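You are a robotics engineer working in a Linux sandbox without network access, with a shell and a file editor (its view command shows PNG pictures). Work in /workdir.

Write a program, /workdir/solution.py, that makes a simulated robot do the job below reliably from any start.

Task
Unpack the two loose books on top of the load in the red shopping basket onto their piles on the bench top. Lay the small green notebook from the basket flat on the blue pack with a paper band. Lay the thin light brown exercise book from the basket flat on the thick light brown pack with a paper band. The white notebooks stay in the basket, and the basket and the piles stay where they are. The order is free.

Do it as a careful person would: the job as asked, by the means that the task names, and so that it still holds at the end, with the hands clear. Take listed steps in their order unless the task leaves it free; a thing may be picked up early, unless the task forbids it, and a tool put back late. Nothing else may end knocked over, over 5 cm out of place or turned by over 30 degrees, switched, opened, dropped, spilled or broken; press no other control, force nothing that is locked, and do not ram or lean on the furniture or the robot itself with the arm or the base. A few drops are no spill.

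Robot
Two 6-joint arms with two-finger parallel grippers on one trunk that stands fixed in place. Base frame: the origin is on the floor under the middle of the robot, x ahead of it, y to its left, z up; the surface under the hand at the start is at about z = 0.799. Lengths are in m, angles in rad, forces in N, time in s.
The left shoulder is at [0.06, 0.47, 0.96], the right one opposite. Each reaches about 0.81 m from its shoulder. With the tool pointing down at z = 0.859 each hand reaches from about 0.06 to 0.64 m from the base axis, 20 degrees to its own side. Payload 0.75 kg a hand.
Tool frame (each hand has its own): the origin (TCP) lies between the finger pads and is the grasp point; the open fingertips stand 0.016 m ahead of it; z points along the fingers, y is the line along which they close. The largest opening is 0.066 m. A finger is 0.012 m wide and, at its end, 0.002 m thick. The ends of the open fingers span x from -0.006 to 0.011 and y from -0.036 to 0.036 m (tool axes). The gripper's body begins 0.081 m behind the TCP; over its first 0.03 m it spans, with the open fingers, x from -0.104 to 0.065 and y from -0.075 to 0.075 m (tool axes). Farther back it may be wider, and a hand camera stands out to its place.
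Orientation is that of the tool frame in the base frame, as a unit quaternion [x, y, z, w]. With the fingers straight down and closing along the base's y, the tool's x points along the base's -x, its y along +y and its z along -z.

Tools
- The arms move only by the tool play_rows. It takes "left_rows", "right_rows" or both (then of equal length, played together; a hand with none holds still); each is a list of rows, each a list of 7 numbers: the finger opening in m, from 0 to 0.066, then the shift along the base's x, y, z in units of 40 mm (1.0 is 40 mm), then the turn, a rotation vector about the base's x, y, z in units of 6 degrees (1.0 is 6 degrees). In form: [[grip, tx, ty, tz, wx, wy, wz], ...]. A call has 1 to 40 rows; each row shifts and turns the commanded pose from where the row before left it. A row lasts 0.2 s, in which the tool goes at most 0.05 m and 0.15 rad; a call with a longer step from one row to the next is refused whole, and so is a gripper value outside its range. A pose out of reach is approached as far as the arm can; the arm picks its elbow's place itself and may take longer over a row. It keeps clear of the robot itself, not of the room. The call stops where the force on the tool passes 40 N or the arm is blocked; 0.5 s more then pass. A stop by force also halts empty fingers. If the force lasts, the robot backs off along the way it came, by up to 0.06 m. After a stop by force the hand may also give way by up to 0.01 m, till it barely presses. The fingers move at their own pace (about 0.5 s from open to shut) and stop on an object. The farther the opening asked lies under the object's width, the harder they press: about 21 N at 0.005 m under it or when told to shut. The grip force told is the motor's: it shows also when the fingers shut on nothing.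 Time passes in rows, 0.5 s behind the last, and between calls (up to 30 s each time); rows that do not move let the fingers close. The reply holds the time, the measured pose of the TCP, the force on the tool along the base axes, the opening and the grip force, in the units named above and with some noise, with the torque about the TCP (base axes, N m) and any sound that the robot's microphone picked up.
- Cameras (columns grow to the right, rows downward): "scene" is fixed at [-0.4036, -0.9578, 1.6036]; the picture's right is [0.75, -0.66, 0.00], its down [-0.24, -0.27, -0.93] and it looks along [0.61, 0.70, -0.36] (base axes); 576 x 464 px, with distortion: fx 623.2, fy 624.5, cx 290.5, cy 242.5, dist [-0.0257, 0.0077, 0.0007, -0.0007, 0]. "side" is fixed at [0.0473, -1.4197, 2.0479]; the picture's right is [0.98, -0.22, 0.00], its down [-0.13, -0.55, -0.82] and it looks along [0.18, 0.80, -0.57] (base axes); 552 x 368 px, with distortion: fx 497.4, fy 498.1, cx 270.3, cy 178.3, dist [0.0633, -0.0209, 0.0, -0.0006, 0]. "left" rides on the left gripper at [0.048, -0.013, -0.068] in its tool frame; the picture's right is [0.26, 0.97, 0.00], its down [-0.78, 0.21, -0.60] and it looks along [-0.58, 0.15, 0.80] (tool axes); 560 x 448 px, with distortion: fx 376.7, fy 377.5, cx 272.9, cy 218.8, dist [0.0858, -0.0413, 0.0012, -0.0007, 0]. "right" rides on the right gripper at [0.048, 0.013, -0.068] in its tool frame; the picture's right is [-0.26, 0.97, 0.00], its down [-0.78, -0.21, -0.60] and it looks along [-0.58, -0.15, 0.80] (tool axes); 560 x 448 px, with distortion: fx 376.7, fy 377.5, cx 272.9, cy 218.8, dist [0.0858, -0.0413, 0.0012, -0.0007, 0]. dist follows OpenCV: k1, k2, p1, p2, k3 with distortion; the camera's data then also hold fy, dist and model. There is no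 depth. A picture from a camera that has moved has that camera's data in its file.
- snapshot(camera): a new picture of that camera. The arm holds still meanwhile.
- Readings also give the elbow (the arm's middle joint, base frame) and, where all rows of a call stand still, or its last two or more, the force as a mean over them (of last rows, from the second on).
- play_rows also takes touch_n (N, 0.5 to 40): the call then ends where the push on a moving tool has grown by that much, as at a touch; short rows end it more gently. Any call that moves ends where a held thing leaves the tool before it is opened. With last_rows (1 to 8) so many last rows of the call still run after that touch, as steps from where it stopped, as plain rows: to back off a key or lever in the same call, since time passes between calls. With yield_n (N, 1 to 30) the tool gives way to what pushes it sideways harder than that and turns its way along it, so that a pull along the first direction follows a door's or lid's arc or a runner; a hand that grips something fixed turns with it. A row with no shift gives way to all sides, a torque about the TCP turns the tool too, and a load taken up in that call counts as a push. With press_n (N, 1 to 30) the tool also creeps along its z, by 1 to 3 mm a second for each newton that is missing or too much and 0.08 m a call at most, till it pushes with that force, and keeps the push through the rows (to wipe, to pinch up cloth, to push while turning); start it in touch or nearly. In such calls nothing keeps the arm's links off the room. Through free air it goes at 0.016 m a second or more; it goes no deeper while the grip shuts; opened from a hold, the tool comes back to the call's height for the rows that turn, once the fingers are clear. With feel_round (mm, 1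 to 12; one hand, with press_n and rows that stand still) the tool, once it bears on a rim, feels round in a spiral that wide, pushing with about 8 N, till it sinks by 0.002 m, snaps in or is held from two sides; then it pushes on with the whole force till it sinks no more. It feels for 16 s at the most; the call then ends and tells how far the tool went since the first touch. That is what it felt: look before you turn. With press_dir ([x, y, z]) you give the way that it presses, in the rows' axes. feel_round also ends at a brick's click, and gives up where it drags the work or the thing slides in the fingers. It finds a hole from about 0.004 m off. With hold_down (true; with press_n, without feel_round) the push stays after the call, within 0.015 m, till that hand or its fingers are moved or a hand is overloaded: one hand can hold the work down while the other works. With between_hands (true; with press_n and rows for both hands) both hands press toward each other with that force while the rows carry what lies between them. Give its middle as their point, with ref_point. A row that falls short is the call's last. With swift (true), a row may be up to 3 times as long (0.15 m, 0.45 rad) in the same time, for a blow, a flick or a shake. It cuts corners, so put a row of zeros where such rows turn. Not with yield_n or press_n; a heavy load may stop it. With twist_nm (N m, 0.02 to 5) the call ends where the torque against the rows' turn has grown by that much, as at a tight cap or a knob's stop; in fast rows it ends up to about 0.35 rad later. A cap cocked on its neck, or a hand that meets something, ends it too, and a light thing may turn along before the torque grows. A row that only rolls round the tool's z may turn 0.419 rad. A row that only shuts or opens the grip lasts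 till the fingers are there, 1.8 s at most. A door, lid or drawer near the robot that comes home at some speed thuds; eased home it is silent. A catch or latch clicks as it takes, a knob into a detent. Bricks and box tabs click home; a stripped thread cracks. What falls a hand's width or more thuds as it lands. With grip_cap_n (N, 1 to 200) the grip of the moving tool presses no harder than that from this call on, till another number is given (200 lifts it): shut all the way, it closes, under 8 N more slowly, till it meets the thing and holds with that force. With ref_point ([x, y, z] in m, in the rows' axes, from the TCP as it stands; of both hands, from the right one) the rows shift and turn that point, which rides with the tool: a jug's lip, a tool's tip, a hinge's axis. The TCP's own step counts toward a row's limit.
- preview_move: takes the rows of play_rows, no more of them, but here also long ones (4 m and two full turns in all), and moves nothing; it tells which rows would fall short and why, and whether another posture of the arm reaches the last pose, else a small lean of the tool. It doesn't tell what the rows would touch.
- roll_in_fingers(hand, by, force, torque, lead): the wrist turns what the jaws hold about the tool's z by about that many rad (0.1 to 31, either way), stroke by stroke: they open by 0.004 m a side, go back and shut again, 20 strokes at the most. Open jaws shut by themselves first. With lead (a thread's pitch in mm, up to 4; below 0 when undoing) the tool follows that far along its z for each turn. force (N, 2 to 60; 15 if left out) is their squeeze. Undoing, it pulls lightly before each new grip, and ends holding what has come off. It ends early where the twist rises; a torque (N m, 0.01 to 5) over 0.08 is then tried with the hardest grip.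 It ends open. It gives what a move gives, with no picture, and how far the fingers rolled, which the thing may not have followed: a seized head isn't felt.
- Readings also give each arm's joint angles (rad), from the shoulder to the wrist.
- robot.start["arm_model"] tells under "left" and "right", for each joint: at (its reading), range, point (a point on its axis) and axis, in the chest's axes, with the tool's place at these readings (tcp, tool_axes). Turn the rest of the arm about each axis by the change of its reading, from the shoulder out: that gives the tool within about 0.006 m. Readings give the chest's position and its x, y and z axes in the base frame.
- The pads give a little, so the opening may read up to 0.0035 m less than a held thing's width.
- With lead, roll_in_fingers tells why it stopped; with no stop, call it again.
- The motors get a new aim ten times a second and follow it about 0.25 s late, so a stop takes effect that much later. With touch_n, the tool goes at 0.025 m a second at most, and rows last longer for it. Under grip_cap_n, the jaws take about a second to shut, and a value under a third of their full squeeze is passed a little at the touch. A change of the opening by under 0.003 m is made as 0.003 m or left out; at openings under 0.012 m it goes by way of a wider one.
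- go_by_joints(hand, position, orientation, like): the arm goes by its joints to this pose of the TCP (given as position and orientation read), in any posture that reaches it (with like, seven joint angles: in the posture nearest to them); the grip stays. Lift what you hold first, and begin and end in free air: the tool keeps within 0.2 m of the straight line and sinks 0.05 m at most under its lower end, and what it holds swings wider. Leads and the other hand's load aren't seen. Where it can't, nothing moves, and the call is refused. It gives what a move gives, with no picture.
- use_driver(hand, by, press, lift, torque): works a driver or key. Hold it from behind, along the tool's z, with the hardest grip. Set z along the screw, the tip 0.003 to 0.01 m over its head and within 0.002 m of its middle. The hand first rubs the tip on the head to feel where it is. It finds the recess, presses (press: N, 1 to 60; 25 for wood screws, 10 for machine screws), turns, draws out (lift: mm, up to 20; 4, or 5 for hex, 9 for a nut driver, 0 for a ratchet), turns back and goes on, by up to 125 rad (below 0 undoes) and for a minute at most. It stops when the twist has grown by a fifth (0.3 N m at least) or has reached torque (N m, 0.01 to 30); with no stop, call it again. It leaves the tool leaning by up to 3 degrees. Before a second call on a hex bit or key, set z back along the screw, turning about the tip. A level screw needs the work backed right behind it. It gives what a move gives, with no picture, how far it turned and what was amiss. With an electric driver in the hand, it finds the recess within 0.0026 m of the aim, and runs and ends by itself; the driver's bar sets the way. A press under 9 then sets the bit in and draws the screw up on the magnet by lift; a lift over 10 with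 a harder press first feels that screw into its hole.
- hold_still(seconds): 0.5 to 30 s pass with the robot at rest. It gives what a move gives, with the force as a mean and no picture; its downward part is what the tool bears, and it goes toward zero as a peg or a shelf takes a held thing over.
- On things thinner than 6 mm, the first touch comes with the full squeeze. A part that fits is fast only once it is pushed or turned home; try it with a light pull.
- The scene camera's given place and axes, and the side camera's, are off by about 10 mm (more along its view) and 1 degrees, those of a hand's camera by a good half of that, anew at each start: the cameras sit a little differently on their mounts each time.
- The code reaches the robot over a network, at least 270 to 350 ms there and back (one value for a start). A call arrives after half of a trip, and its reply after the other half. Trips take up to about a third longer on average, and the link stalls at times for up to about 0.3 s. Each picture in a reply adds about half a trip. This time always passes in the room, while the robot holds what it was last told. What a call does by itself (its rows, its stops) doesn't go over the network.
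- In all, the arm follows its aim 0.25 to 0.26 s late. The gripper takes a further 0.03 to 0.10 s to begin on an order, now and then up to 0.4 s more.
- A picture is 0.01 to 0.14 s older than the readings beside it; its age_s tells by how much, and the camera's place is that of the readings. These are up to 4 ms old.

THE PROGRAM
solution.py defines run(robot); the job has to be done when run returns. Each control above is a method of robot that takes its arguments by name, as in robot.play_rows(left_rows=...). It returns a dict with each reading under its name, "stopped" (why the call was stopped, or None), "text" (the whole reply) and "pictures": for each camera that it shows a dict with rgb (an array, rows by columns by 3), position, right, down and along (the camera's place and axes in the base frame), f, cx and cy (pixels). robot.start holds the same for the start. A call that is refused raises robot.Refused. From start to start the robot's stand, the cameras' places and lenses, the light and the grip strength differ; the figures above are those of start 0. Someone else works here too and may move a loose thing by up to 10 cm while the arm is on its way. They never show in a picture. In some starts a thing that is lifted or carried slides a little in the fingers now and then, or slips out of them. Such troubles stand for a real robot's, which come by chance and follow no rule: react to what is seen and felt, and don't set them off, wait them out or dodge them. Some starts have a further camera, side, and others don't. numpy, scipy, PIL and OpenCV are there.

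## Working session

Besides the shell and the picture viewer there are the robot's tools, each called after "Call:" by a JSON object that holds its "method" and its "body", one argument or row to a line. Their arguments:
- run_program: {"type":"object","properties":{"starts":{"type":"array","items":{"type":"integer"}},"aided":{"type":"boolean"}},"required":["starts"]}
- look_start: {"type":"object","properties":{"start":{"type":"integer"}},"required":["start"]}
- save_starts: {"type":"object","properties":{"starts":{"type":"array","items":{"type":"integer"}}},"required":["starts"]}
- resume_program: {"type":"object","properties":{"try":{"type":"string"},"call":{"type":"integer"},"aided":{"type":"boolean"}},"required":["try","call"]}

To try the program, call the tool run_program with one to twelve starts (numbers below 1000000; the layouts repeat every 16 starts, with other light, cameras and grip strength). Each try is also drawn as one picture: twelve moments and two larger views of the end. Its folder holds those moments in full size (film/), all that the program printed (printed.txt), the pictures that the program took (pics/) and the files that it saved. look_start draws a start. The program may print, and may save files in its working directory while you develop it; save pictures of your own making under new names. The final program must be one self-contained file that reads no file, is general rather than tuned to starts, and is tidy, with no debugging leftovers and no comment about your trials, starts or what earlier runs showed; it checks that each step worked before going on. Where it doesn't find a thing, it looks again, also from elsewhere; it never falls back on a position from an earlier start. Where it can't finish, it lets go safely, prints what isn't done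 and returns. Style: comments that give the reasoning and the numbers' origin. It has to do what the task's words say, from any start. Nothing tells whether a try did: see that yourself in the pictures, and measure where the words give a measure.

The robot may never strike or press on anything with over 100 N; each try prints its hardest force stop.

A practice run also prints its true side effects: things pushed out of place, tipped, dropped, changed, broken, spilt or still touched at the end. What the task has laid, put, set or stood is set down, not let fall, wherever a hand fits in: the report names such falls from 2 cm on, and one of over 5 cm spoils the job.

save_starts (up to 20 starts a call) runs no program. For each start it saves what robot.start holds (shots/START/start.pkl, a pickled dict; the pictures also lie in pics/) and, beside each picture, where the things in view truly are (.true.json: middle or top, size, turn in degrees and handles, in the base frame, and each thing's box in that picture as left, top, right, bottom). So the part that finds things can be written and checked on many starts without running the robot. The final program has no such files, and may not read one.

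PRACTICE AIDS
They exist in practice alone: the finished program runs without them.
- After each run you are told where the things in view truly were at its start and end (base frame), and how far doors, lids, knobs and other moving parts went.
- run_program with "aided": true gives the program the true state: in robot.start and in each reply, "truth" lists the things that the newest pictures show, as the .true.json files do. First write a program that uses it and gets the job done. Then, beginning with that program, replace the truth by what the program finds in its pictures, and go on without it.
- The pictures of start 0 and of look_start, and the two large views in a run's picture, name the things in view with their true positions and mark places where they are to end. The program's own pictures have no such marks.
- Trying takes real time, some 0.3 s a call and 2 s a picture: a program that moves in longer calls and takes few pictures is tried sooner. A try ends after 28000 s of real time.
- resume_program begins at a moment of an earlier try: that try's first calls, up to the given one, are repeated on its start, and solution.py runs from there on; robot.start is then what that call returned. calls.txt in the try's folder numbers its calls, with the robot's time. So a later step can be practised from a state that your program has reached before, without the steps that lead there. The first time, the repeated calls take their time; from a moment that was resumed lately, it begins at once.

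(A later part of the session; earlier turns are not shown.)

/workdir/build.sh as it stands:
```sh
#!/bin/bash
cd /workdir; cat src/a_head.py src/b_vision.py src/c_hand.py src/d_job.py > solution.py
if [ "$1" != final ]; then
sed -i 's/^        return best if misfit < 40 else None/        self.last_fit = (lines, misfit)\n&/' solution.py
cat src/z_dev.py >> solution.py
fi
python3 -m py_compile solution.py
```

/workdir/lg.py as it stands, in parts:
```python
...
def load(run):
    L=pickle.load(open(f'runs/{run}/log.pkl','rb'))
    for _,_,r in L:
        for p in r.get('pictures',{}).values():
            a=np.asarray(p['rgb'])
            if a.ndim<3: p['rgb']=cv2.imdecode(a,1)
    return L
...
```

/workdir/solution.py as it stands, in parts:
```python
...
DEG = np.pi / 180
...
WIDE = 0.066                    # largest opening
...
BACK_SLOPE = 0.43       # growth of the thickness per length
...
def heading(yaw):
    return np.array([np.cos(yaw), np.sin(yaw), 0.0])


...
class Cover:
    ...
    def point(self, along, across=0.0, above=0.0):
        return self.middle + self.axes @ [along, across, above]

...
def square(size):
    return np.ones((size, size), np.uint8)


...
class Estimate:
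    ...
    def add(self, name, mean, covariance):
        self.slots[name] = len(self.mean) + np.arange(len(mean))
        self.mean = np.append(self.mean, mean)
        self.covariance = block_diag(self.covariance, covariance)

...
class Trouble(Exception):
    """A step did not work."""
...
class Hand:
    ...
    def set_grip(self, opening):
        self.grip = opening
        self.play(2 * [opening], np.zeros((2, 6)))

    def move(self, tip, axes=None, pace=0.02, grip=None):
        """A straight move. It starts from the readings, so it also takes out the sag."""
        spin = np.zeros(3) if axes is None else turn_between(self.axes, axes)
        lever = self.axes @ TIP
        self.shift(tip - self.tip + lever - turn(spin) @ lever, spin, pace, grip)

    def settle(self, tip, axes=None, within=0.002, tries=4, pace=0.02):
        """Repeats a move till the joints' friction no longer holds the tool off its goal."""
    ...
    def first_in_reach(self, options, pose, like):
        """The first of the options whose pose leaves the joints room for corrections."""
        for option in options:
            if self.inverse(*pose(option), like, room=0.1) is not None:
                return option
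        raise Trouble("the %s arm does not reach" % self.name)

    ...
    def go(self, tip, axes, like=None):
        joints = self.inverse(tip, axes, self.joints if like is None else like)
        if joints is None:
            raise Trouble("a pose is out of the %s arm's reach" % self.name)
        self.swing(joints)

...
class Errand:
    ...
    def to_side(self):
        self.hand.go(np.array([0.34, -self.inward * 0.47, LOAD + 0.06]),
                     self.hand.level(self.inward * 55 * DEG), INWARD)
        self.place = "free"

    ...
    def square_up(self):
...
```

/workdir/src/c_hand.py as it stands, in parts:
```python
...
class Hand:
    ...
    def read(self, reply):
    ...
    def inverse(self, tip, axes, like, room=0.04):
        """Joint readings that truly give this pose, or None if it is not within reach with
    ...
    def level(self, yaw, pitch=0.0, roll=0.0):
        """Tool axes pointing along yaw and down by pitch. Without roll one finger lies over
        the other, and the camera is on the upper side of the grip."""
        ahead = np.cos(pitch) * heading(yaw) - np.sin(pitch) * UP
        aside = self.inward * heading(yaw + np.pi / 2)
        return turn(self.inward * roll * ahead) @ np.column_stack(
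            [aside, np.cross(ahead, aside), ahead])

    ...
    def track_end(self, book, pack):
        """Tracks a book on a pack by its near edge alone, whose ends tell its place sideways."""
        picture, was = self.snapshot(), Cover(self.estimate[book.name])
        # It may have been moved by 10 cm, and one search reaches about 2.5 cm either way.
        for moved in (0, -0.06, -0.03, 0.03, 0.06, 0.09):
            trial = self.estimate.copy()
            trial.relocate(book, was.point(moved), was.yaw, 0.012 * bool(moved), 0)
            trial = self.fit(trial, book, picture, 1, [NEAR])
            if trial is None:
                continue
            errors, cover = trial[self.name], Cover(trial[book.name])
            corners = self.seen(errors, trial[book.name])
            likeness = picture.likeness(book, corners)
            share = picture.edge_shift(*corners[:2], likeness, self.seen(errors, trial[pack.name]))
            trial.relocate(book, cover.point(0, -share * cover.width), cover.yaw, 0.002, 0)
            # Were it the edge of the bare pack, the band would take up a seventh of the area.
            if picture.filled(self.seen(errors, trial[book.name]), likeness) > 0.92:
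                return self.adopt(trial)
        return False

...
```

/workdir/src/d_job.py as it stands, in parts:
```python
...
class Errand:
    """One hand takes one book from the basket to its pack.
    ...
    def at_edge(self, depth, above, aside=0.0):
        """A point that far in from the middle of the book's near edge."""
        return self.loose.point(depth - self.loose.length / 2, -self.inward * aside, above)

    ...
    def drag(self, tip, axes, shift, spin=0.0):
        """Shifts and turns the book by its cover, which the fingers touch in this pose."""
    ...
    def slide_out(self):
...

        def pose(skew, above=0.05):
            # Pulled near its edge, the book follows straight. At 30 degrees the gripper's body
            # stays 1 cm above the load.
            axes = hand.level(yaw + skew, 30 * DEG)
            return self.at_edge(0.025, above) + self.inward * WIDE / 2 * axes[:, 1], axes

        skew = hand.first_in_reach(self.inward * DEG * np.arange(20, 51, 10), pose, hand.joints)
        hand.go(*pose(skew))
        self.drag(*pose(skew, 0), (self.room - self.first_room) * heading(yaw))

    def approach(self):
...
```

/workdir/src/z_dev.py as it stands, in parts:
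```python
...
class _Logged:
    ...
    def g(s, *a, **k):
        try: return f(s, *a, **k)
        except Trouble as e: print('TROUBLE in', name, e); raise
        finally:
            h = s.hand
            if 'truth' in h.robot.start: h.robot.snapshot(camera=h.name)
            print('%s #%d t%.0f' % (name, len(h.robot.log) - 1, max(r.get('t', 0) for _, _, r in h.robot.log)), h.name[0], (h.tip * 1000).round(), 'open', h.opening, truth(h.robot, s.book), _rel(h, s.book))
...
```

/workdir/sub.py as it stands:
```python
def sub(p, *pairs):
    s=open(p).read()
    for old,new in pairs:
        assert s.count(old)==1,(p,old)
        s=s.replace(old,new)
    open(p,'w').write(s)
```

```bash
cd /workdir && python3 show.py 040_start400 14 27; python3 - <<'E'
from lg import *
L=load('040_start400'); g={}
exec(''.join(open('src/'+f).read() for f in ('a_head.py','b_vision.py','c_hand.py','d_job.py')),g)
for i in range(16,23):
    if 'press_n' in L[i][1]: print(L[i][2]['text'][:900])
class R: start=L[0][2]
h=g['Hand'](R,'right',g['Estimate']()); D=np.pi/180
for pitch in (10,15,20,25,30):
    row=[]
    for x in np.arange(0.40,0.62,0.02):
        ok=[]
        for yaw in range(10,61,10):
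            ax=h.level(yaw*D,pitch*D)
            j=h.inverse(np.array([x,0.0,1.195+0.03])+0.033*ax[:,1],ax,g['AHEAD'],room=0.06)
            if j is not None: ok.append(yaw)
        row.append('%.2f:%s'%(x,ok[0] if ok else '-'))
    print(pitch,' '.join(row))
E
```

```text
14 t23.9 r go_b  p [ 293.2  -33.9 1250.1] F [ 4.2 16.4  9.6] o65.9 f0 
15 snap
16 t26.2 r go_b  p [ 418.9  -23.3 1272.1] F [-11.2 -15.2 -14.5] o65.9 f0 
17 t27.7 r play 2r g66 d[-5.1 -9.9  0.8] p [ 420.1  -23.8 1256.2] F [11.3 18.8 13.2] o65.9 f0 
18 t29.4 r play 4r g66 d[ -0.9  -1.3 -16.2] p [ 418.6  -25.9 1239.8] F [10.9 17.7 11.6] o65.9 f0 
19 t33.5 r play 16r g66 d[38.7 -2.1  0. ] p [ 444.   -37.1 1231. ] F [-11.6  -8.   -0.6] o65.1 f0 
20 t35.6 r play 6r g66 d[ 0.1  0.2 46.6] p [ 452.4  -36.3 1262.1] F [-11.7 -14.  -15.2] o65.9 f0 
21 t37.4 r go_b  p [ 295.9  -24.3 1232.9] F [ 4.9 15.5  9.1] o65.9 f0 
22 t38.7 r play 2r g66 d[0. 0. 0.] p [ 295.2  -24.3 1233. ] F [ 5.  15.4  9. ] o65.9 f0 
23 go_by_joints refused
24 t40.6 r go_b  p [ 290.8 -137.7 1247.1] F [ 4.2 11.2  6.1] o65.9 f0 
25 t42.2 r go_b  p [ 277.1 -254.2 1267.6] F [3.8 8.8 5.4] o65.9 f0 
26 t46.7 r go_b  p [ 336.4 -485.8 1243.6] F [-4.   7.6 -6.3] o65.9 f0 
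27 snap
t: 33.5
left_position: [0.3001, 0.4695, 1.1575]
left_orientation: [-0.001, 1.0, 0.001, -0.005]
left_contact_force: [1.3, -1.0, 0.9]
left_torque: [-0.06, 0.01, -0.03]
left_opening: 0.0659
left_finger_force: 0.0
left_joint angles: [0.003, -0.337, 0.0, 1.587, -0.002, 1.899, 0.003]
left_elbow: [0.0169, 0.4701, 1.263]
right_position: [0.444, -0.0371, 1.231]
right_orientation: [0.368, 0.76, 0.49, 0.216]
right_contact_force: [-11.6, -8.0, -0.6]
right_torque: [-0.28, 0.29, -0.11]
right_opening: 0.0651
right_finger_force: 0.0
right_joint angles: [0.908, 0.169, 0.0, 1.166, 2.857, -0.705, -1.229]
right_elbow: [0.1272, -0.3839, 1.246]
right joints allow a turn about the tool's z of: [4.189, -1.745]
chest position: [-0.0002, 0.0001, 0.96]
chest axes: [[1.0, 0.0, 0.0002], [0.0, 1.0, 0.0], [-0.0002, 0.0, 1.0]]
10 0.40:10 0.42:10 0.44:10 0.46:10 0.48:10 0.50:10 0.52:20 0.54:20 0.56:30 0.58:30 0.60:-
15 0.40:10 0.42:10 0.44:10 0.46:10 0.48:10 0.50:20 0.52:20 0.54:30 0.56:- 0.58:- 0.60:-
20 0.40:10 0.42:10 0.44:10 0.46:20 0.48:20 0.50:30 0.52:30 0.54:- 0.56:- 0.58:- 0.60:-
25 0.40:20 0.42:20 0.44:20 0.46:30 0.48:30 0.50:- 0.52:- 0.54:- 0.56:- 0.58:- 0.60:-
30 0.40:20 0.42:30 0.44:30 0.46:- 0.48:- 0.50:- 0.52:- 0.54:- 0.56:- 0.58:- 0.60:-
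```

```bash
cd /workdir && python3 - <<'E'
from sub import sub
sub('src/d_job.py',
('''        def pose(skew, above=0.05):
            # Pulled near its edge, the book follows straight. At 30 degrees the gripper's body
            # stays 1 cm above the load.
            axes = hand.level(yaw + skew, 30 * DEG)
            return self.at_edge(0.025, above) + self.inward * WIDE / 2 * axes[:, 1], axes

        skew = hand.first_in_reach(self.inward * DEG * np.arange(20, 51, 10), pose, hand.joints)
        hand.go(*pose(skew))
        self.drag(*pose(skew, 0), (self.room - self.first_room) * heading(yaw))
''','''        def pose(axes, depth=0.018, above=0.03):
            return self.at_edge(depth, above) + self.inward * WIDE / 2 * axes[:, 1], axes

        # A flatter tool reaches farther, but the finger's sloping back must stay off the load.
        pitches = np.arctan(BACK_SLOPE) - np.array([0, self.book.thick / max(-self.room, 0.04)])
        axes = hand.first_in_reach(
            (hand.level(yaw + self.inward * skew * DEG, pitch)
             for pitch in pitches for skew in range(15, 41, 5)), pose, hand.joints)
        hand.go(*pose(axes, -0.03, 0.05))
        # Pulled close to its near edge, the book follows straight.
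        self.drag(*pose(axes, above=0), (self.room - self.first_room) * heading(yaw))
'''))
E
cat > src/z_fault4.py <<'E'

# ---- forced move: the book is shoved onto the load during the approach
_cf = Errand.confirm; _cnt = {}
def _c(s):
    _cnt[s.book.name] = _cnt.get(s.book.name, 0) + 1
    _cf(s)
    if _cnt[s.book.name] != 3: return
    h, cover = s.hand, s.loose
    rng = np.random.default_rng(int(abs(cover.middle[0]) * 1e6))
    d = rng.uniform(0.024, 0.036)
    axes = h.first_in_reach((h.level(cover.yaw + s.inward * k * DEG, 13 * DEG) for k in (5, 15, 25)), lambda a: (s.at_edge(d, 0), a), h.joints)
    h.move(s.at_edge(-0.02, 0.0), axes, grip=0.0)
    for x in (-0.006, d / 2, d): h.settle(s.at_edge(x, -s.book.thick / 2), axes, within=np.array([0.003, 0.004, 0.001]), pace=0.006, tries=3)
    h.move(s.at_edge(-0.04, 0.004), axes); h.set_grip(WIDE)
    print('FORCED load %.0f' % (d * 1000))
    raise Trouble('FORCED moved')
Errand.confirm = _c
E
bash build.sh && cat src/z_fault4.py >> solution.py
```

```text
(no output)
```

Call:
{"method": "run_program", "body": {
  "starts": [400,403,408],
  "aided": true
}}

```text
start 400: the program ran to its end; ended at 357 s after 221 calls; force stops 0; side effects: none; picture: runs/041_start400/film.png
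truly, at the start (base frame, m): small plain notebook middle [0.442, -0.024, 1.189], turned -90.0 degrees; small notebook pack of six middle [0.411, -0.334, 0.924], turned 0.0 degrees; exercise book middle [0.462, -0.023, 1.182], turned -90.0 degrees; exercise book pack of six middle [0.41, 0.296, 0.899], turned -90.0 degrees; notebook pack of five middle [0.431, -0.334, 0.887], turned -90.0 degrees; bench basket pull handle middle [0.53, 0.264, 1.025], turned to -0.0 degrees (shut 0.0, open 140.0); bench basket rear handle middle [0.531, -0.199, 1.161], turned to -0.0 degrees (shut 0.0, open 92.0); notebook pack of five middle [0.431, -0.334, 0.852], turned -90.0 degrees; notebook pack of four middle [0.43, 0.316, 0.859], turned 0.0 degrees; notebook pack of four middle [0.43, 0.366, 0.819], turned 0.0 degrees; bench basket front handle middle [0.53, 0.163, 1.161], turned to -0.0 degrees (shut 0.0, open 92.0); notebook pack of five middle [0.431, -0.334, 0.817], turned -90.0 degrees; bench basket rear left wheel middle [0.383, -0.197, 0.83], turned to -0.0 degrees (shut 0.0, open 360.0)
truly, at the end (base frame, m): small plain notebook middle [0.411, -0.342, 0.949], turned 1.0 degrees; small notebook pack of six middle [0.411, -0.334, 0.924], turned 0.0 degrees; exercise book middle [0.413, 0.298, 0.922], turned -180.0 degrees; exercise book pack of six middle [0.41, 0.296, 0.899], turned -90.0 degrees; bench basket rear handle middle [0.531, -0.197, 1.161], turned to -0.0 degrees (shut 0.0, open 92.0); bench basket pull handle middle [0.53, 0.266, 1.025], turned to -0.0 degrees (shut 0.0, open 140.0); bench basket front handle middle [0.53, 0.165, 1.161], turned to -0.0 degrees (shut 0.0, open 92.0); notebook pack of five middle [0.431, -0.333, 0.887], turned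 -90.0 degrees; notebook pack of five middle [0.431, -0.333, 0.852], turned -90.0 degrees; notebook pack of four middle [0.43, 0.316, 0.859], turned 0.0 degrees
truly, parts that move: bench basket pull handle turns from 0 (shut) to 140 (open) degrees: -0 at the start, -0 to -0 on the way, -0 at the end; bench basket rear handle turns from 0 (shut) to 92 (open) degrees: -0 at the start, -0 to -0 on the way, -0 at the end; bench basket front handle turns from 0 (shut) to 92 (open) degrees: -0 at the start, -0 to -0 on the way, -0 at the end; bench basket rear left wheel turns from 0 (shut) to 360 (open) degrees: -0 at the start, -0 to 5.5 on the way, 5.3 at the end; white grid notebook cover turns from 0 (shut) to 180 (open) degrees: -0 at the start, -0 to -0 on the way, -0 at the end; bench basket rear right wheel turns from 0 (shut) to 360 (open) degrees: -0 at the start, -0 to 5.5 on the way, 5.3 at the end; white ruled notebook cover turns from 0 (shut) to 180 (open) degrees: -0 at the start, -0 to -0 on the way, -0 at the end; white grid notebook cover turns from 0 (shut) to 180 (open) degrees: -0 at the start, -0 to -0 on the way, -0 at the end

start 403: the program ran to its end; ended at 354 s after 231 calls; force stops 0; side effects: none; picture: runs/041_start403/film.png
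truly, at the start (base frame, m): small plain notebook middle [0.494, -0.008, 1.198], turned -96.0 degrees; small notebook pack of six middle [0.441, -0.319, 0.932], turned -6.0 degrees; exercise book middle [0.526, -0.006, 1.19], turned -96.0 degrees; exercise book pack of six middle [0.501, 0.308, 0.907], turned -96.0 degrees; notebook pack of five middle [0.461, -0.321, 0.895], turned -96.0 degrees; notebook pack of five middle [0.461, -0.321, 0.86], turned -96.0 degrees; bench basket rear handle middle [0.573, -0.197, 1.169], turned to -0.0 degrees (shut 0.0, open 92.0); notebook pack of four middle [0.523, 0.326, 0.867], turned -6.0 degrees; bench basket pull handle middle [0.618, 0.264, 1.033], turned to -0.0 degrees (shut 0.0, open 140.0); notebook pack of five middle [0.461, -0.321, 0.825], turned -96.0 degrees; notebook pack of four middle [0.528, 0.376, 0.827], turned -6.0 degrees; bench basket front handle middle [0.608, 0.163, 1.169], turned to -0.0 degrees (shut 0.0, open 92.0); bench basket rear left wheel middle [0.426, -0.18, 0.838], turned to -0.0 degrees (shut 0.0, open 360.0)
truly, at the end (base frame, m): small plain notebook middle [0.442, -0.329, 0.957], turned -6.0 degrees; small notebook pack of six middle [0.441, -0.319, 0.932], turned -6.0 degrees; exercise book middle [0.5, 0.308, 0.93], turned 174.0 degrees; exercise book pack of six middle [0.501, 0.308, 0.907], turned -96.0 degrees; bench basket rear handle middle [0.573, -0.197, 1.169], turned to -0.0 degrees (shut 0.0, open 92.0); notebook pack of five middle [0.461, -0.321, 0.895], turned -96.0 degrees; bench basket pull handle middle [0.618, 0.265, 1.033], turned to -0.0 degrees (shut 0.0, open 140.0); bench basket front handle middle [0.608, 0.164, 1.169], turned to -0.0 degrees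 (shut 0.0, open 92.0); notebook pack of five middle [0.461, -0.321, 0.86], turned -96.0 degrees; notebook pack of four middle [0.523, 0.326, 0.867], turned -6.0 degrees
truly, parts that move: bench basket rear handle turns from 0 (shut) to 92 (open) degrees: -0 at the start, -0 to -0 on the way, -0 at the end; bench basket pull handle turns from 0 (shut) to 140 (open) degrees: -0 at the start, -0 to -0 on the way, -0 at the end; bench basket front handle turns from 0 (shut) to 92 (open) degrees: -0 at the start, -0 to -0 on the way, -0 at the end; bench basket rear left wheel turns from 0 (shut) to 360 (open) degrees: -0 at the start, -0 to 5.3 on the way, 5.1 at the end; white grid notebook cover turns from 0 (shut) to 180 (open) degrees: -0 at the start, -0 to -0 on the way, -0 at the end; bench basket rear right wheel turns from 0 (shut) to 360 (open) degrees: -0 at the start, -0 to 5.3 on the way, 5.3 at the end; bench basket front left wheel turns from 0 (shut) to 360 (open) degrees: 5.1 at the start, -0.5 to 5.1 on the way, -0.5 at the end; bench basket front right wheel turns from 0 (shut) to 360 (open) degrees: 5.1 at the start, -0.5 to 5.1 on the way, -0.5 at the end

start 408: the program ran to its end; ended at 351 s after 222 calls; force stops 0; side effects: none; picture: runs/041_start408/film.png
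truly, at the start (base frame, m): small plain notebook middle [0.543, 0.012, 1.181], turned -86.0 degrees; small notebook pack of six middle [0.543, -0.304, 0.916], turned 4.0 degrees; exercise book middle [0.572, 0.009, 1.174], turned -86.0 degrees; exercise book pack of six middle [0.496, 0.324, 0.891], turned -86.0 degrees; bench basket pull handle middle [0.618, 0.3, 1.016], turned to -0.0 degrees (shut 0.0, open 140.0); notebook pack of four middle [0.515, 0.345, 0.851], turned 4.0 degrees; notebook pack of four middle [0.511, 0.395, 0.811], turned 4.0 degrees; notebook pack of five middle [0.562, -0.303, 0.878], turned -86.0 degrees; bench basket front handle middle [0.626, 0.199, 1.153], turned to -0.0 degrees (shut 0.0, open 92.0); notebook pack of five middle [0.562, -0.303, 0.843], turned -86.0 degrees
truly, at the end (base frame, m): small plain notebook middle [0.542, -0.31, 0.941], turned 5.0 degrees; small notebook pack of six middle [0.543, -0.304, 0.916], turned 4.0 degrees; exercise book middle [0.502, 0.325, 0.914], turned -175.0 degrees; exercise book pack of six middle [0.496, 0.324, 0.891], turned -86.0 degrees; bench basket pull handle middle [0.618, 0.301, 1.016], turned to -0.0 degrees (shut 0.0, open 140.0); bench basket front handle middle [0.626, 0.2, 1.153], turned to -0.0 degrees (shut 0.0, open 92.0)
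truly, parts that move: bench basket pull handle turns from 0 (shut) to 140 (open) degrees: -0 at the start, -0 to -0 on the way, -0 at the end; bench basket front handle turns from 0 (shut) to 92 (open) degrees: -0 at the start, -0 to -0 on the way, -0 at the end; bench basket rear handle turns from 0 (shut) to 92 (open) degrees: -0 at the start, -0 to -0 on the way, -0 at the end; bench basket rear left wheel turns from 0 (shut) to 360 (open) degrees: -0 at the start, -0 to 5.3 on the way, 5.1 at the end; bench basket rear right wheel turns from 0 (shut) to 360 (open) degrees: -0 at the start, -0 to 5.3 on the way, 5.1 at the end; white grid notebook cover turns from 0 (shut) to 180 (open) degrees: -0 at the start, -0 to -0 on the way, -0 at the end; white ruled notebook cover turns from 0 (shut) to 180 (open) degrees: -0 at the start, -0 to -0 on the way, -0 at the end; white grid notebook cover turns from 0 (shut) to 180 (open) degrees: -0 at the start, -0 to -0 on the way, -0 at the end
```

```bash
cd /workdir && for d in runs/041_start*; do echo == $d; grep -E "FORCED l|recover|slide_out|Trouble|draw_out|^The|Not|STOP|Error" $d/out.txt | cut -c1-120; done | head -70
```

```text
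== runs/041_start400
FORCED load 34
Trouble: FORCED moved.
recover #31 t51 r [ 340. -469. 1246.] open 0.0659 T 478 -22 top 1195 yaw 1 tilt 0 L210 
slide_out #52 t86 r [ 359.  -27. 1269.] open 0.0659 T 448 -28 top 1195 yaw -1 tilt 0 L210 
draw_out #73 t115 r [ 317.  -24. 1190.] open 0.0094 T 407 -30 top 1196 yaw -1 tilt 0 L210 rel [-6. -0. 90.] -1
The green notebook lies on the blue pack, 8 mm off its middle.
FORCED load 28
Trouble: FORCED moved.
recover #142 t231 l [ 341.  469. 1246.] open 0.0659 T 492 -28 top 1185 yaw -1 tilt 0 L179 
slide_out #163 t265 l [ 407.  -15. 1263.] open 0.0659 T 466 -21 top 1185 yaw 0 tilt 0 L179 
draw_out #183 t293 l [ 370.  -14. 1184.] open 0.0047 T 435 -19 top 1185 yaw 0 tilt 0 L179 rel [ 6.  2. 65.] -1
The exercise book lies on the brown pack, 2 mm off its middle.
== runs/041_start403
FORCED load 35
Trouble: FORCED moved.
recover #35 t55 r [ 341. -469. 1246.] open 0.0655 T 529 -10 top 1203 yaw -5 tilt 0 L210 
slide_out #56 t86 r [ 414.   -8. 1280.] open 0.0655 T 496 -12 top 1203 yaw -5 tilt 0 L210 
draw_out #77 t116 r [ 372.   -6. 1200.] open 0.0095 T 455 -10 top 1204 yaw -5 tilt 0 L210 rel [ 3. -1. 83.] 0
The green notebook lies on the blue pack, 10 mm off its middle.
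FORCED load 30
Trouble: FORCED moved.
recover #148 t229 l [ 341.  469. 1245.] open 0.0661 T 556 -12 top 1193 yaw -6 tilt 0 L194 
slide_out #169 t261 l [ 456.    2. 1272.] open 0.0661 T 531 -2 top 1193 yaw -4 tilt 0 L194 
draw_out #192 t292 l [ 415.   11. 1191.] open 0.005 T 493 2 top 1194 yaw -4 tilt 0 L194 rel [ 4.  0. 78.] -1
The exercise book lies on the brown pack, 2 mm off its middle.
== runs/041_start408
FORCED load 24
Trouble: FORCED moved.
recover #32 t52 r [ 340. -469. 1246.] open 0.066 T 566 14 top 1187 yaw 4 tilt 0 L210 
slide_out #53 t85 r [ 470.   -3. 1256.] open 0.066 T 547 9 top 1187 yaw 4 tilt 0 L210 
draw_out #73 t114 r [ 437.   -5. 1183.] open 0.0095 T 508 4 top 1189 yaw 4 tilt 1 L210 rel [ 4. -0. 72.] -0
The green notebook lies on the blue pack, 7 mm off its middle.
FORCED load 26
Trouble: FORCED moved.
recover #143 t229 l [ 341.  469. 1246.] open 0.066 T 599 6 top 1177 yaw 4 tilt 0 L188 
slide_out #164 t262 l [ 500.    1. 1260.] open 0.066 T 577 9 top 1177 yaw 5 tilt 0 L188 
draw_out #184 t290 l [ 462.   -0. 1177.] open 0.0049 T 540 7 top 1179 yaw 5 tilt 1 L188 rel [-8.  1. 78.] 6
The exercise book lies on the brown pack, 4 mm off its middle.
```

```bash
cd /workdir && cat > src/z_fault5.py <<'E'

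# ---- the book is only believed to be laid
def _a(s):
    if not s.laid:
        p = s.pile; b = s.book
        s.estimate.add(b.name, [*p.point(-p.length / 2 + 0.03, 0, b.thick), 0, 0, p.yaw, b.length, b.width], np.diag(np.square([.012, .012, .004, .003, .003, .05, .002, .002])))
        s.laid = True
    s.square_up(); s.to_side()
Errand.attempt = _a
E
bash build.sh && cat src/z_fault5.py >> solution.py
```

```text
(no output)
```

Call:
{"method": "run_program", "body": {
  "starts": [402,405],
  "aided": true
}}

```text
start 402: the program ran to its end; ended at 131 s after 104 calls; force stops 0; side effects: none; picture: runs/042_start402/film.png
truly, at the start (base frame, m): small plain notebook middle [0.533, 0.015, 1.185], turned -97.0 degrees; small notebook pack of six middle [0.465, -0.289, 0.92], turned -7.0 degrees; exercise book middle [0.553, 0.012, 1.178], turned -97.0 degrees; exercise book pack of six middle [0.538, 0.336, 0.895], turned -97.0 degrees; notebook pack of five middle [0.485, -0.292, 0.883], turned -97.0 degrees; notebook pack of five middle [0.485, -0.292, 0.848], turned -97.0 degrees; notebook pack of four middle [0.561, 0.354, 0.855], turned -7.0 degrees; bench basket pull handle middle [0.654, 0.29, 1.021], turned to -0.0 degrees (shut 0.0, open 140.0); bench basket rear handle middle [0.6, -0.17, 1.157], turned to -0.0 degrees (shut 0.0, open 92.0); notebook pack of five middle [0.485, -0.292, 0.813], turned -97.0 degrees; notebook pack of four middle [0.567, 0.403, 0.815], turned -7.0 degrees; bench basket front handle middle [0.642, 0.189, 1.157], turned to -0.0 degrees (shut 0.0, open 92.0)
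truly, at the end (base frame, m): small plain notebook middle [0.533, 0.015, 1.185], turned -97.0 degrees; small notebook pack of six middle [0.465, -0.289, 0.92], turned -7.0 degrees; exercise book middle [0.553, 0.012, 1.178], turned -97.0 degrees; exercise book pack of six middle [0.538, 0.336, 0.895], turned -97.0 degrees; bench basket rear handle middle [0.6, -0.17, 1.157], turned to -0.0 degrees (shut 0.0, open 92.0); bench basket pull handle middle [0.654, 0.29, 1.021], turned to -0.0 degrees (shut 0.0, open 140.0); bench basket front handle middle [0.642, 0.189, 1.157], turned to -0.0 degrees (shut 0.0, open 92.0); notebook pack of five middle [0.485, -0.292, 0.883], turned -97.0 degrees
truly, parts that move: bench basket pull handle turns from 0 (shut) to 140 (open) degrees: -0 at the start, -0 to -0 on the way, -0 at the end; bench basket rear handle turns from 0 (shut) to 92 (open) degrees: -0 at the start, -0 to -0 on the way, -0 at the end; bench basket front handle turns from 0 (shut) to 92 (open) degrees: -0 at the start, -0 to -0 on the way, -0 at the end; bench basket rear left wheel turns from 0 (shut) to 360 (open) degrees: -0 at the start, -0 to -0 on the way, -0 at the end; white grid notebook cover turns from 0 (shut) to 180 (open) degrees: -0 at the start, -0 to -0 on the way, -0 at the end; bench basket rear right wheel turns from 0 (shut) to 360 (open) degrees: -0 at the start, -0 to -0 on the way, -0 at the end; bench basket front left wheel turns from 0 (shut) to 360 (open) degrees: -0 at the start, -0 to -0 on the way, -0 at the end

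start 405: the program ran to its end; ended at 121 s after 104 calls; force stops 0; side effects: none; picture: runs/042_start405/film.png
truly, at the start (base frame, m): small plain notebook middle [0.506, -0.006, 1.188], turned -85.0 degrees; small notebook pack of six middle [0.499, -0.318, 0.922], turned 5.0 degrees; exercise book middle [0.526, -0.005, 1.18], turned -85.0 degrees; exercise book pack of six middle [0.448, 0.31, 0.897], turned -85.0 degrees; bench basket pull handle middle [0.571, 0.287, 1.023], turned to -0.0 degrees (shut 0.0, open 140.0); notebook pack of four middle [0.467, 0.332, 0.857], turned 5.0 degrees; notebook pack of five middle [0.519, -0.316, 0.885], turned -85.0 degrees; notebook pack of four middle [0.463, 0.381, 0.817], turned 5.0 degrees; bench basket front handle middle [0.579, 0.186, 1.159], turned to -0.0 degrees (shut 0.0, open 92.0); notebook pack of five middle [0.519, -0.316, 0.85], turned -85.0 degrees; bench basket rear handle middle [0.608, -0.175, 1.159], turned to -0.0 degrees (shut 0.0, open 92.0); notebook pack of five middle [0.519, -0.316, 0.815], turned -85.0 degrees
truly, at the end (base frame, m): small plain notebook middle [0.506, -0.006, 1.188], turned -85.0 degrees; small notebook pack of six middle [0.499, -0.318, 0.922], turned 5.0 degrees; exercise book middle [0.526, -0.005, 1.18], turned -85.0 degrees; exercise book pack of six middle [0.448, 0.31, 0.897], turned -85.0 degrees; bench basket pull handle middle [0.571, 0.287, 1.023], turned to -0.0 degrees (shut 0.0, open 140.0); bench basket front handle middle [0.579, 0.186, 1.159], turned to -0.0 degrees (shut 0.0, open 92.0); bench basket rear handle middle [0.608, -0.175, 1.159], turned to -0.0 degrees (shut 0.0, open 92.0); notebook pack of four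 middle [0.467, 0.332, 0.857], turned 5.0 degrees; notebook pack of five middle [0.519, -0.316, 0.885], turned -85.0 degrees
truly, parts that move: bench basket pull handle turns from 0 (shut) to 140 (open) degrees: -0 at the start, -0 to -0 on the way, -0 at the end; bench basket front handle turns from 0 (shut) to 92 (open) degrees: -0 at the start, -0 to -0 on the way, -0 at the end; bench basket rear handle turns from 0 (shut) to 92 (open) degrees: -0 at the start, -0 to -0 on the way, -0 at the end; bench basket rear left wheel turns from 0 (shut) to 360 (open) degrees: -0 at the start, -0 to -0 on the way, -0 at the end; white grid notebook cover turns from 0 (shut) to 180 (open) degrees: -0 at the start, -0 to -0 on the way, -0 at the end; bench basket rear right wheel turns from 0 (shut) to 360 (open) degrees: -0 at the start, -0 to -0 on the way, -0 at the end; bench basket front left wheel turns from 0 (shut) to 360 (open) degrees: -0 at the start, -0 to -0 on the way, -0 at the end; white ruled notebook cover turns from 0 (shut) to 180 (open) degrees: -0 at the start, -0 to -0 on the way, -0 at the end
```

```bash
cd /workdir && for d in runs/042_start*; do echo == $d; grep -E "FILLED|OFFSET|Trouble|^The|Not|STOP|Error" $d/out.txt | cut -c1-80 | tr '\n' ' '; echo; done
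```

```text
== runs/042_start402
   FILLED 0.512    FILLED 0.513    FILLED 0.341    FILLED 0.291    FILLED 0.462    FILLED 0.469    FILLED 0.263    FILLED 0.254 Trouble: the green notebook is not seen lying on the blue pack.    FILLED 0.512    FILLED 0.515    FILLED 0.343    FILLED 0.248    FILLED 0.462    FILLED 0.469    FILLED 0.261    FILLED 0.266 Trouble: the green notebook is not seen lying on the blue pack.    FILLED 0.514    FILLED 0.519    FILLED 0.343    FILLED 0.203    FILLED 0.466    FILLED 0.468    FILLED 0.262    FILLED 0.240 Trouble: the green notebook is not seen lying on the blue pack.    FILLED 0.512    FILLED 0.517    FILLED 0.344    FILLED 0.227    FILLED 0.463    FILLED 0.466    FILLED 0.268    FILLED 0.247 Trouble: the green notebook is not seen lying on the blue pack. Not done: the green notebook does not lie squarely on the blue pack.    FILLED 0.580    FILLED 0.568    FILLED 0.590    FILLED 0.602    FILLED 0.605    FILLED 0.613    FILLED 0.633 Trouble: the exercise book is not seen lying on the brown pack.    FILLED 0.584    FILLED 0.566    FILLED 0.581    FILLED 0.606    FILLED 0.605    FILLED 0.615    FILLED 0.629 Trouble: the exercise book is not seen lying on the brown pack.    FILLED 0.582    FILLED 0.563    FILLED 0.586    FILLED 0.604    FILLED 0.604    FILLED 0.617    FILLED 0.630 Trouble: the exercise book is not seen lying on the brown pack.    FILLED 0.583    FILLED 0.564    FILLED 0.580    FILLED 0.608    FILLED 0.602    FILLED 0.614    FILLED 0.629 Trouble: the exercise book is not seen lying on the brown pack. Not done: the exercise book does not lie squarely on the brown pack. 
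== runs/042_start405
   FILLED 0.530    FILLED 0.532    FILLED 0.361    FILLED 0.239    FILLED 0.228    FILLED 0.487    FILLED 0.494    FILLED 0.197    FILLED 0.198 Trouble: the green notebook is not seen lying on the blue pack.    FILLED 0.526    FILLED 0.530    FILLED 0.360    FILLED 0.256    FILLED 0.251    FILLED 0.488    FILLED 0.496    FILLED 0.221    FILLED 0.243 Trouble: the green notebook is not seen lying on the blue pack.    FILLED 0.527    FILLED 0.531    FILLED 0.366    FILLED 0.230    FILLED 0.226    FILLED 0.485    FILLED 0.489    FILLED 0.254    FILLED 0.245 Trouble: the green notebook is not seen lying on the blue pack.    FILLED 0.527    FILLED 0.533    FILLED 0.350    FILLED 0.245    FILLED 0.249    FILLED 0.485    FILLED 0.494    FILLED 0.209    FILLED 0.188 Trouble: the green notebook is not seen lying on the blue pack. Not done: the green notebook does not lie squarely on the blue pack.    FILLED 0.526    FILLED 0.532    FILLED 0.543    FILLED 0.565    FILLED 0.579    FILLED 0.566    FILLED 0.575    FILLED 0.593 Trouble: the exercise book is not seen lying on the brown pack.    FILLED 0.518    FILLED 0.534    FILLED 0.539    FILLED 0.565    FILLED 0.583    FILLED 0.567    FILLED 0.576    FILLED 0.597 Trouble: the exercise book is not seen lying on the brown pack.    FILLED 0.526    FILLED 0.535    FILLED 0.542    FILLED 0.568    FILLED 0.587    FILLED 0.562    FILLED 0.575    FILLED 0.598 Trouble: the exercise book is not seen lying on the brown pack.    FILLED 0.525    FILLED 0.537    FILLED 0.539    FILLED 0.570    FILLED 0.588    FILLED 0.565    FILLED 0.578    FILLED 0.602 Trouble: the exercise book is not seen lying on the brown pack. Not done: the exercise book does not lie squarely on the brown pack. 
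```

```bash
cd /workdir && python3 - <<'E'
from sub import sub
sub('src/c_hand.py', ("likeness) > 0.92:", "likeness) > 0.86:"))
E
bash build.sh final && cp solution.py solution_final3.py && awk 'length>100{print "long: "FNR}' solution.py; grep -nE "truth|FORCED|pickle|open\(|slide_across|[Ss]tart [0-9]|trial run" solution.py; python3 - <<'E'
import ast,re,collections
src=open('/workdir/solution.py').read()
c=collections.Counter(re.findall(r'[A-Za-z_]\w*',src))
t=ast.parse(src)
for n in ast.walk(t):
    if isinstance(n,ast.FunctionDef) and c[n.name]<2 and not n.name.startswith('__'): print('unused def',n.name)
    if isinstance(n,ast.FunctionDef):
        st={x.id for x in ast.walk(n) if isinstance(x,ast.Name) and isinstance(x.ctx,ast.Store)}
        ld={x.id for x in ast.walk(n) if isinstance(x,ast.Name) and isinstance(x.ctx,ast.Load)}
        if st-ld-{'_'}: print(n.name,st-ld)
E
sed -n '/def drag/,/def approach/p' solution.py
```

```text
    def drag(self, tip, axes, shift, spin=0.0):
        """Shifts and turns the book by its cover, which the fingers touch in this pose."""
        hand, cover = self.hand, self.loose
        hand.move(tip + 0.03 * UP, axes)
        hand.settle(tip + 0.01 * UP, axes, within=0.004, pace=0.008)
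        self.estimate.relocate(self.book, cover.middle + shift, cover.yaw + spin, 0.012, 0)
        try:
            # A few times a book's weight of about 2 N lets the pads outhold paper on paper.
            hand.wipe(shift, spin * UP, force=6)
        finally:
            hand.shift(0.04 * UP, pace=0.01)

    def slide_out(self):
        """Brings a book that has got too far onto the load back, under the lower fingertip."""
        hand, yaw = self.hand, self.loose.yaw

        def pose(axes, depth=0.018, above=0.03):
            return self.at_edge(depth, above) + self.inward * WIDE / 2 * axes[:, 1], axes

        # A flatter tool reaches farther, but the finger's sloping back must stay off the load.
        pitches = np.arctan(BACK_SLOPE) - np.array([0, self.book.thick / max(-self.room, 0.04)])
        axes = hand.first_in_reach(
            (hand.level(yaw + self.inward * skew * DEG, pitch)
             for pitch in pitches for skew in range(15, 41, 5)), pose, hand.joints)
        hand.go(*pose(axes, -0.03, 0.05))
        # Pulled close to its near edge, the book follows straight.
        self.drag(*pose(axes, above=0), (self.room - self.first_room) * heading(yaw))

    def approach(self):
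```

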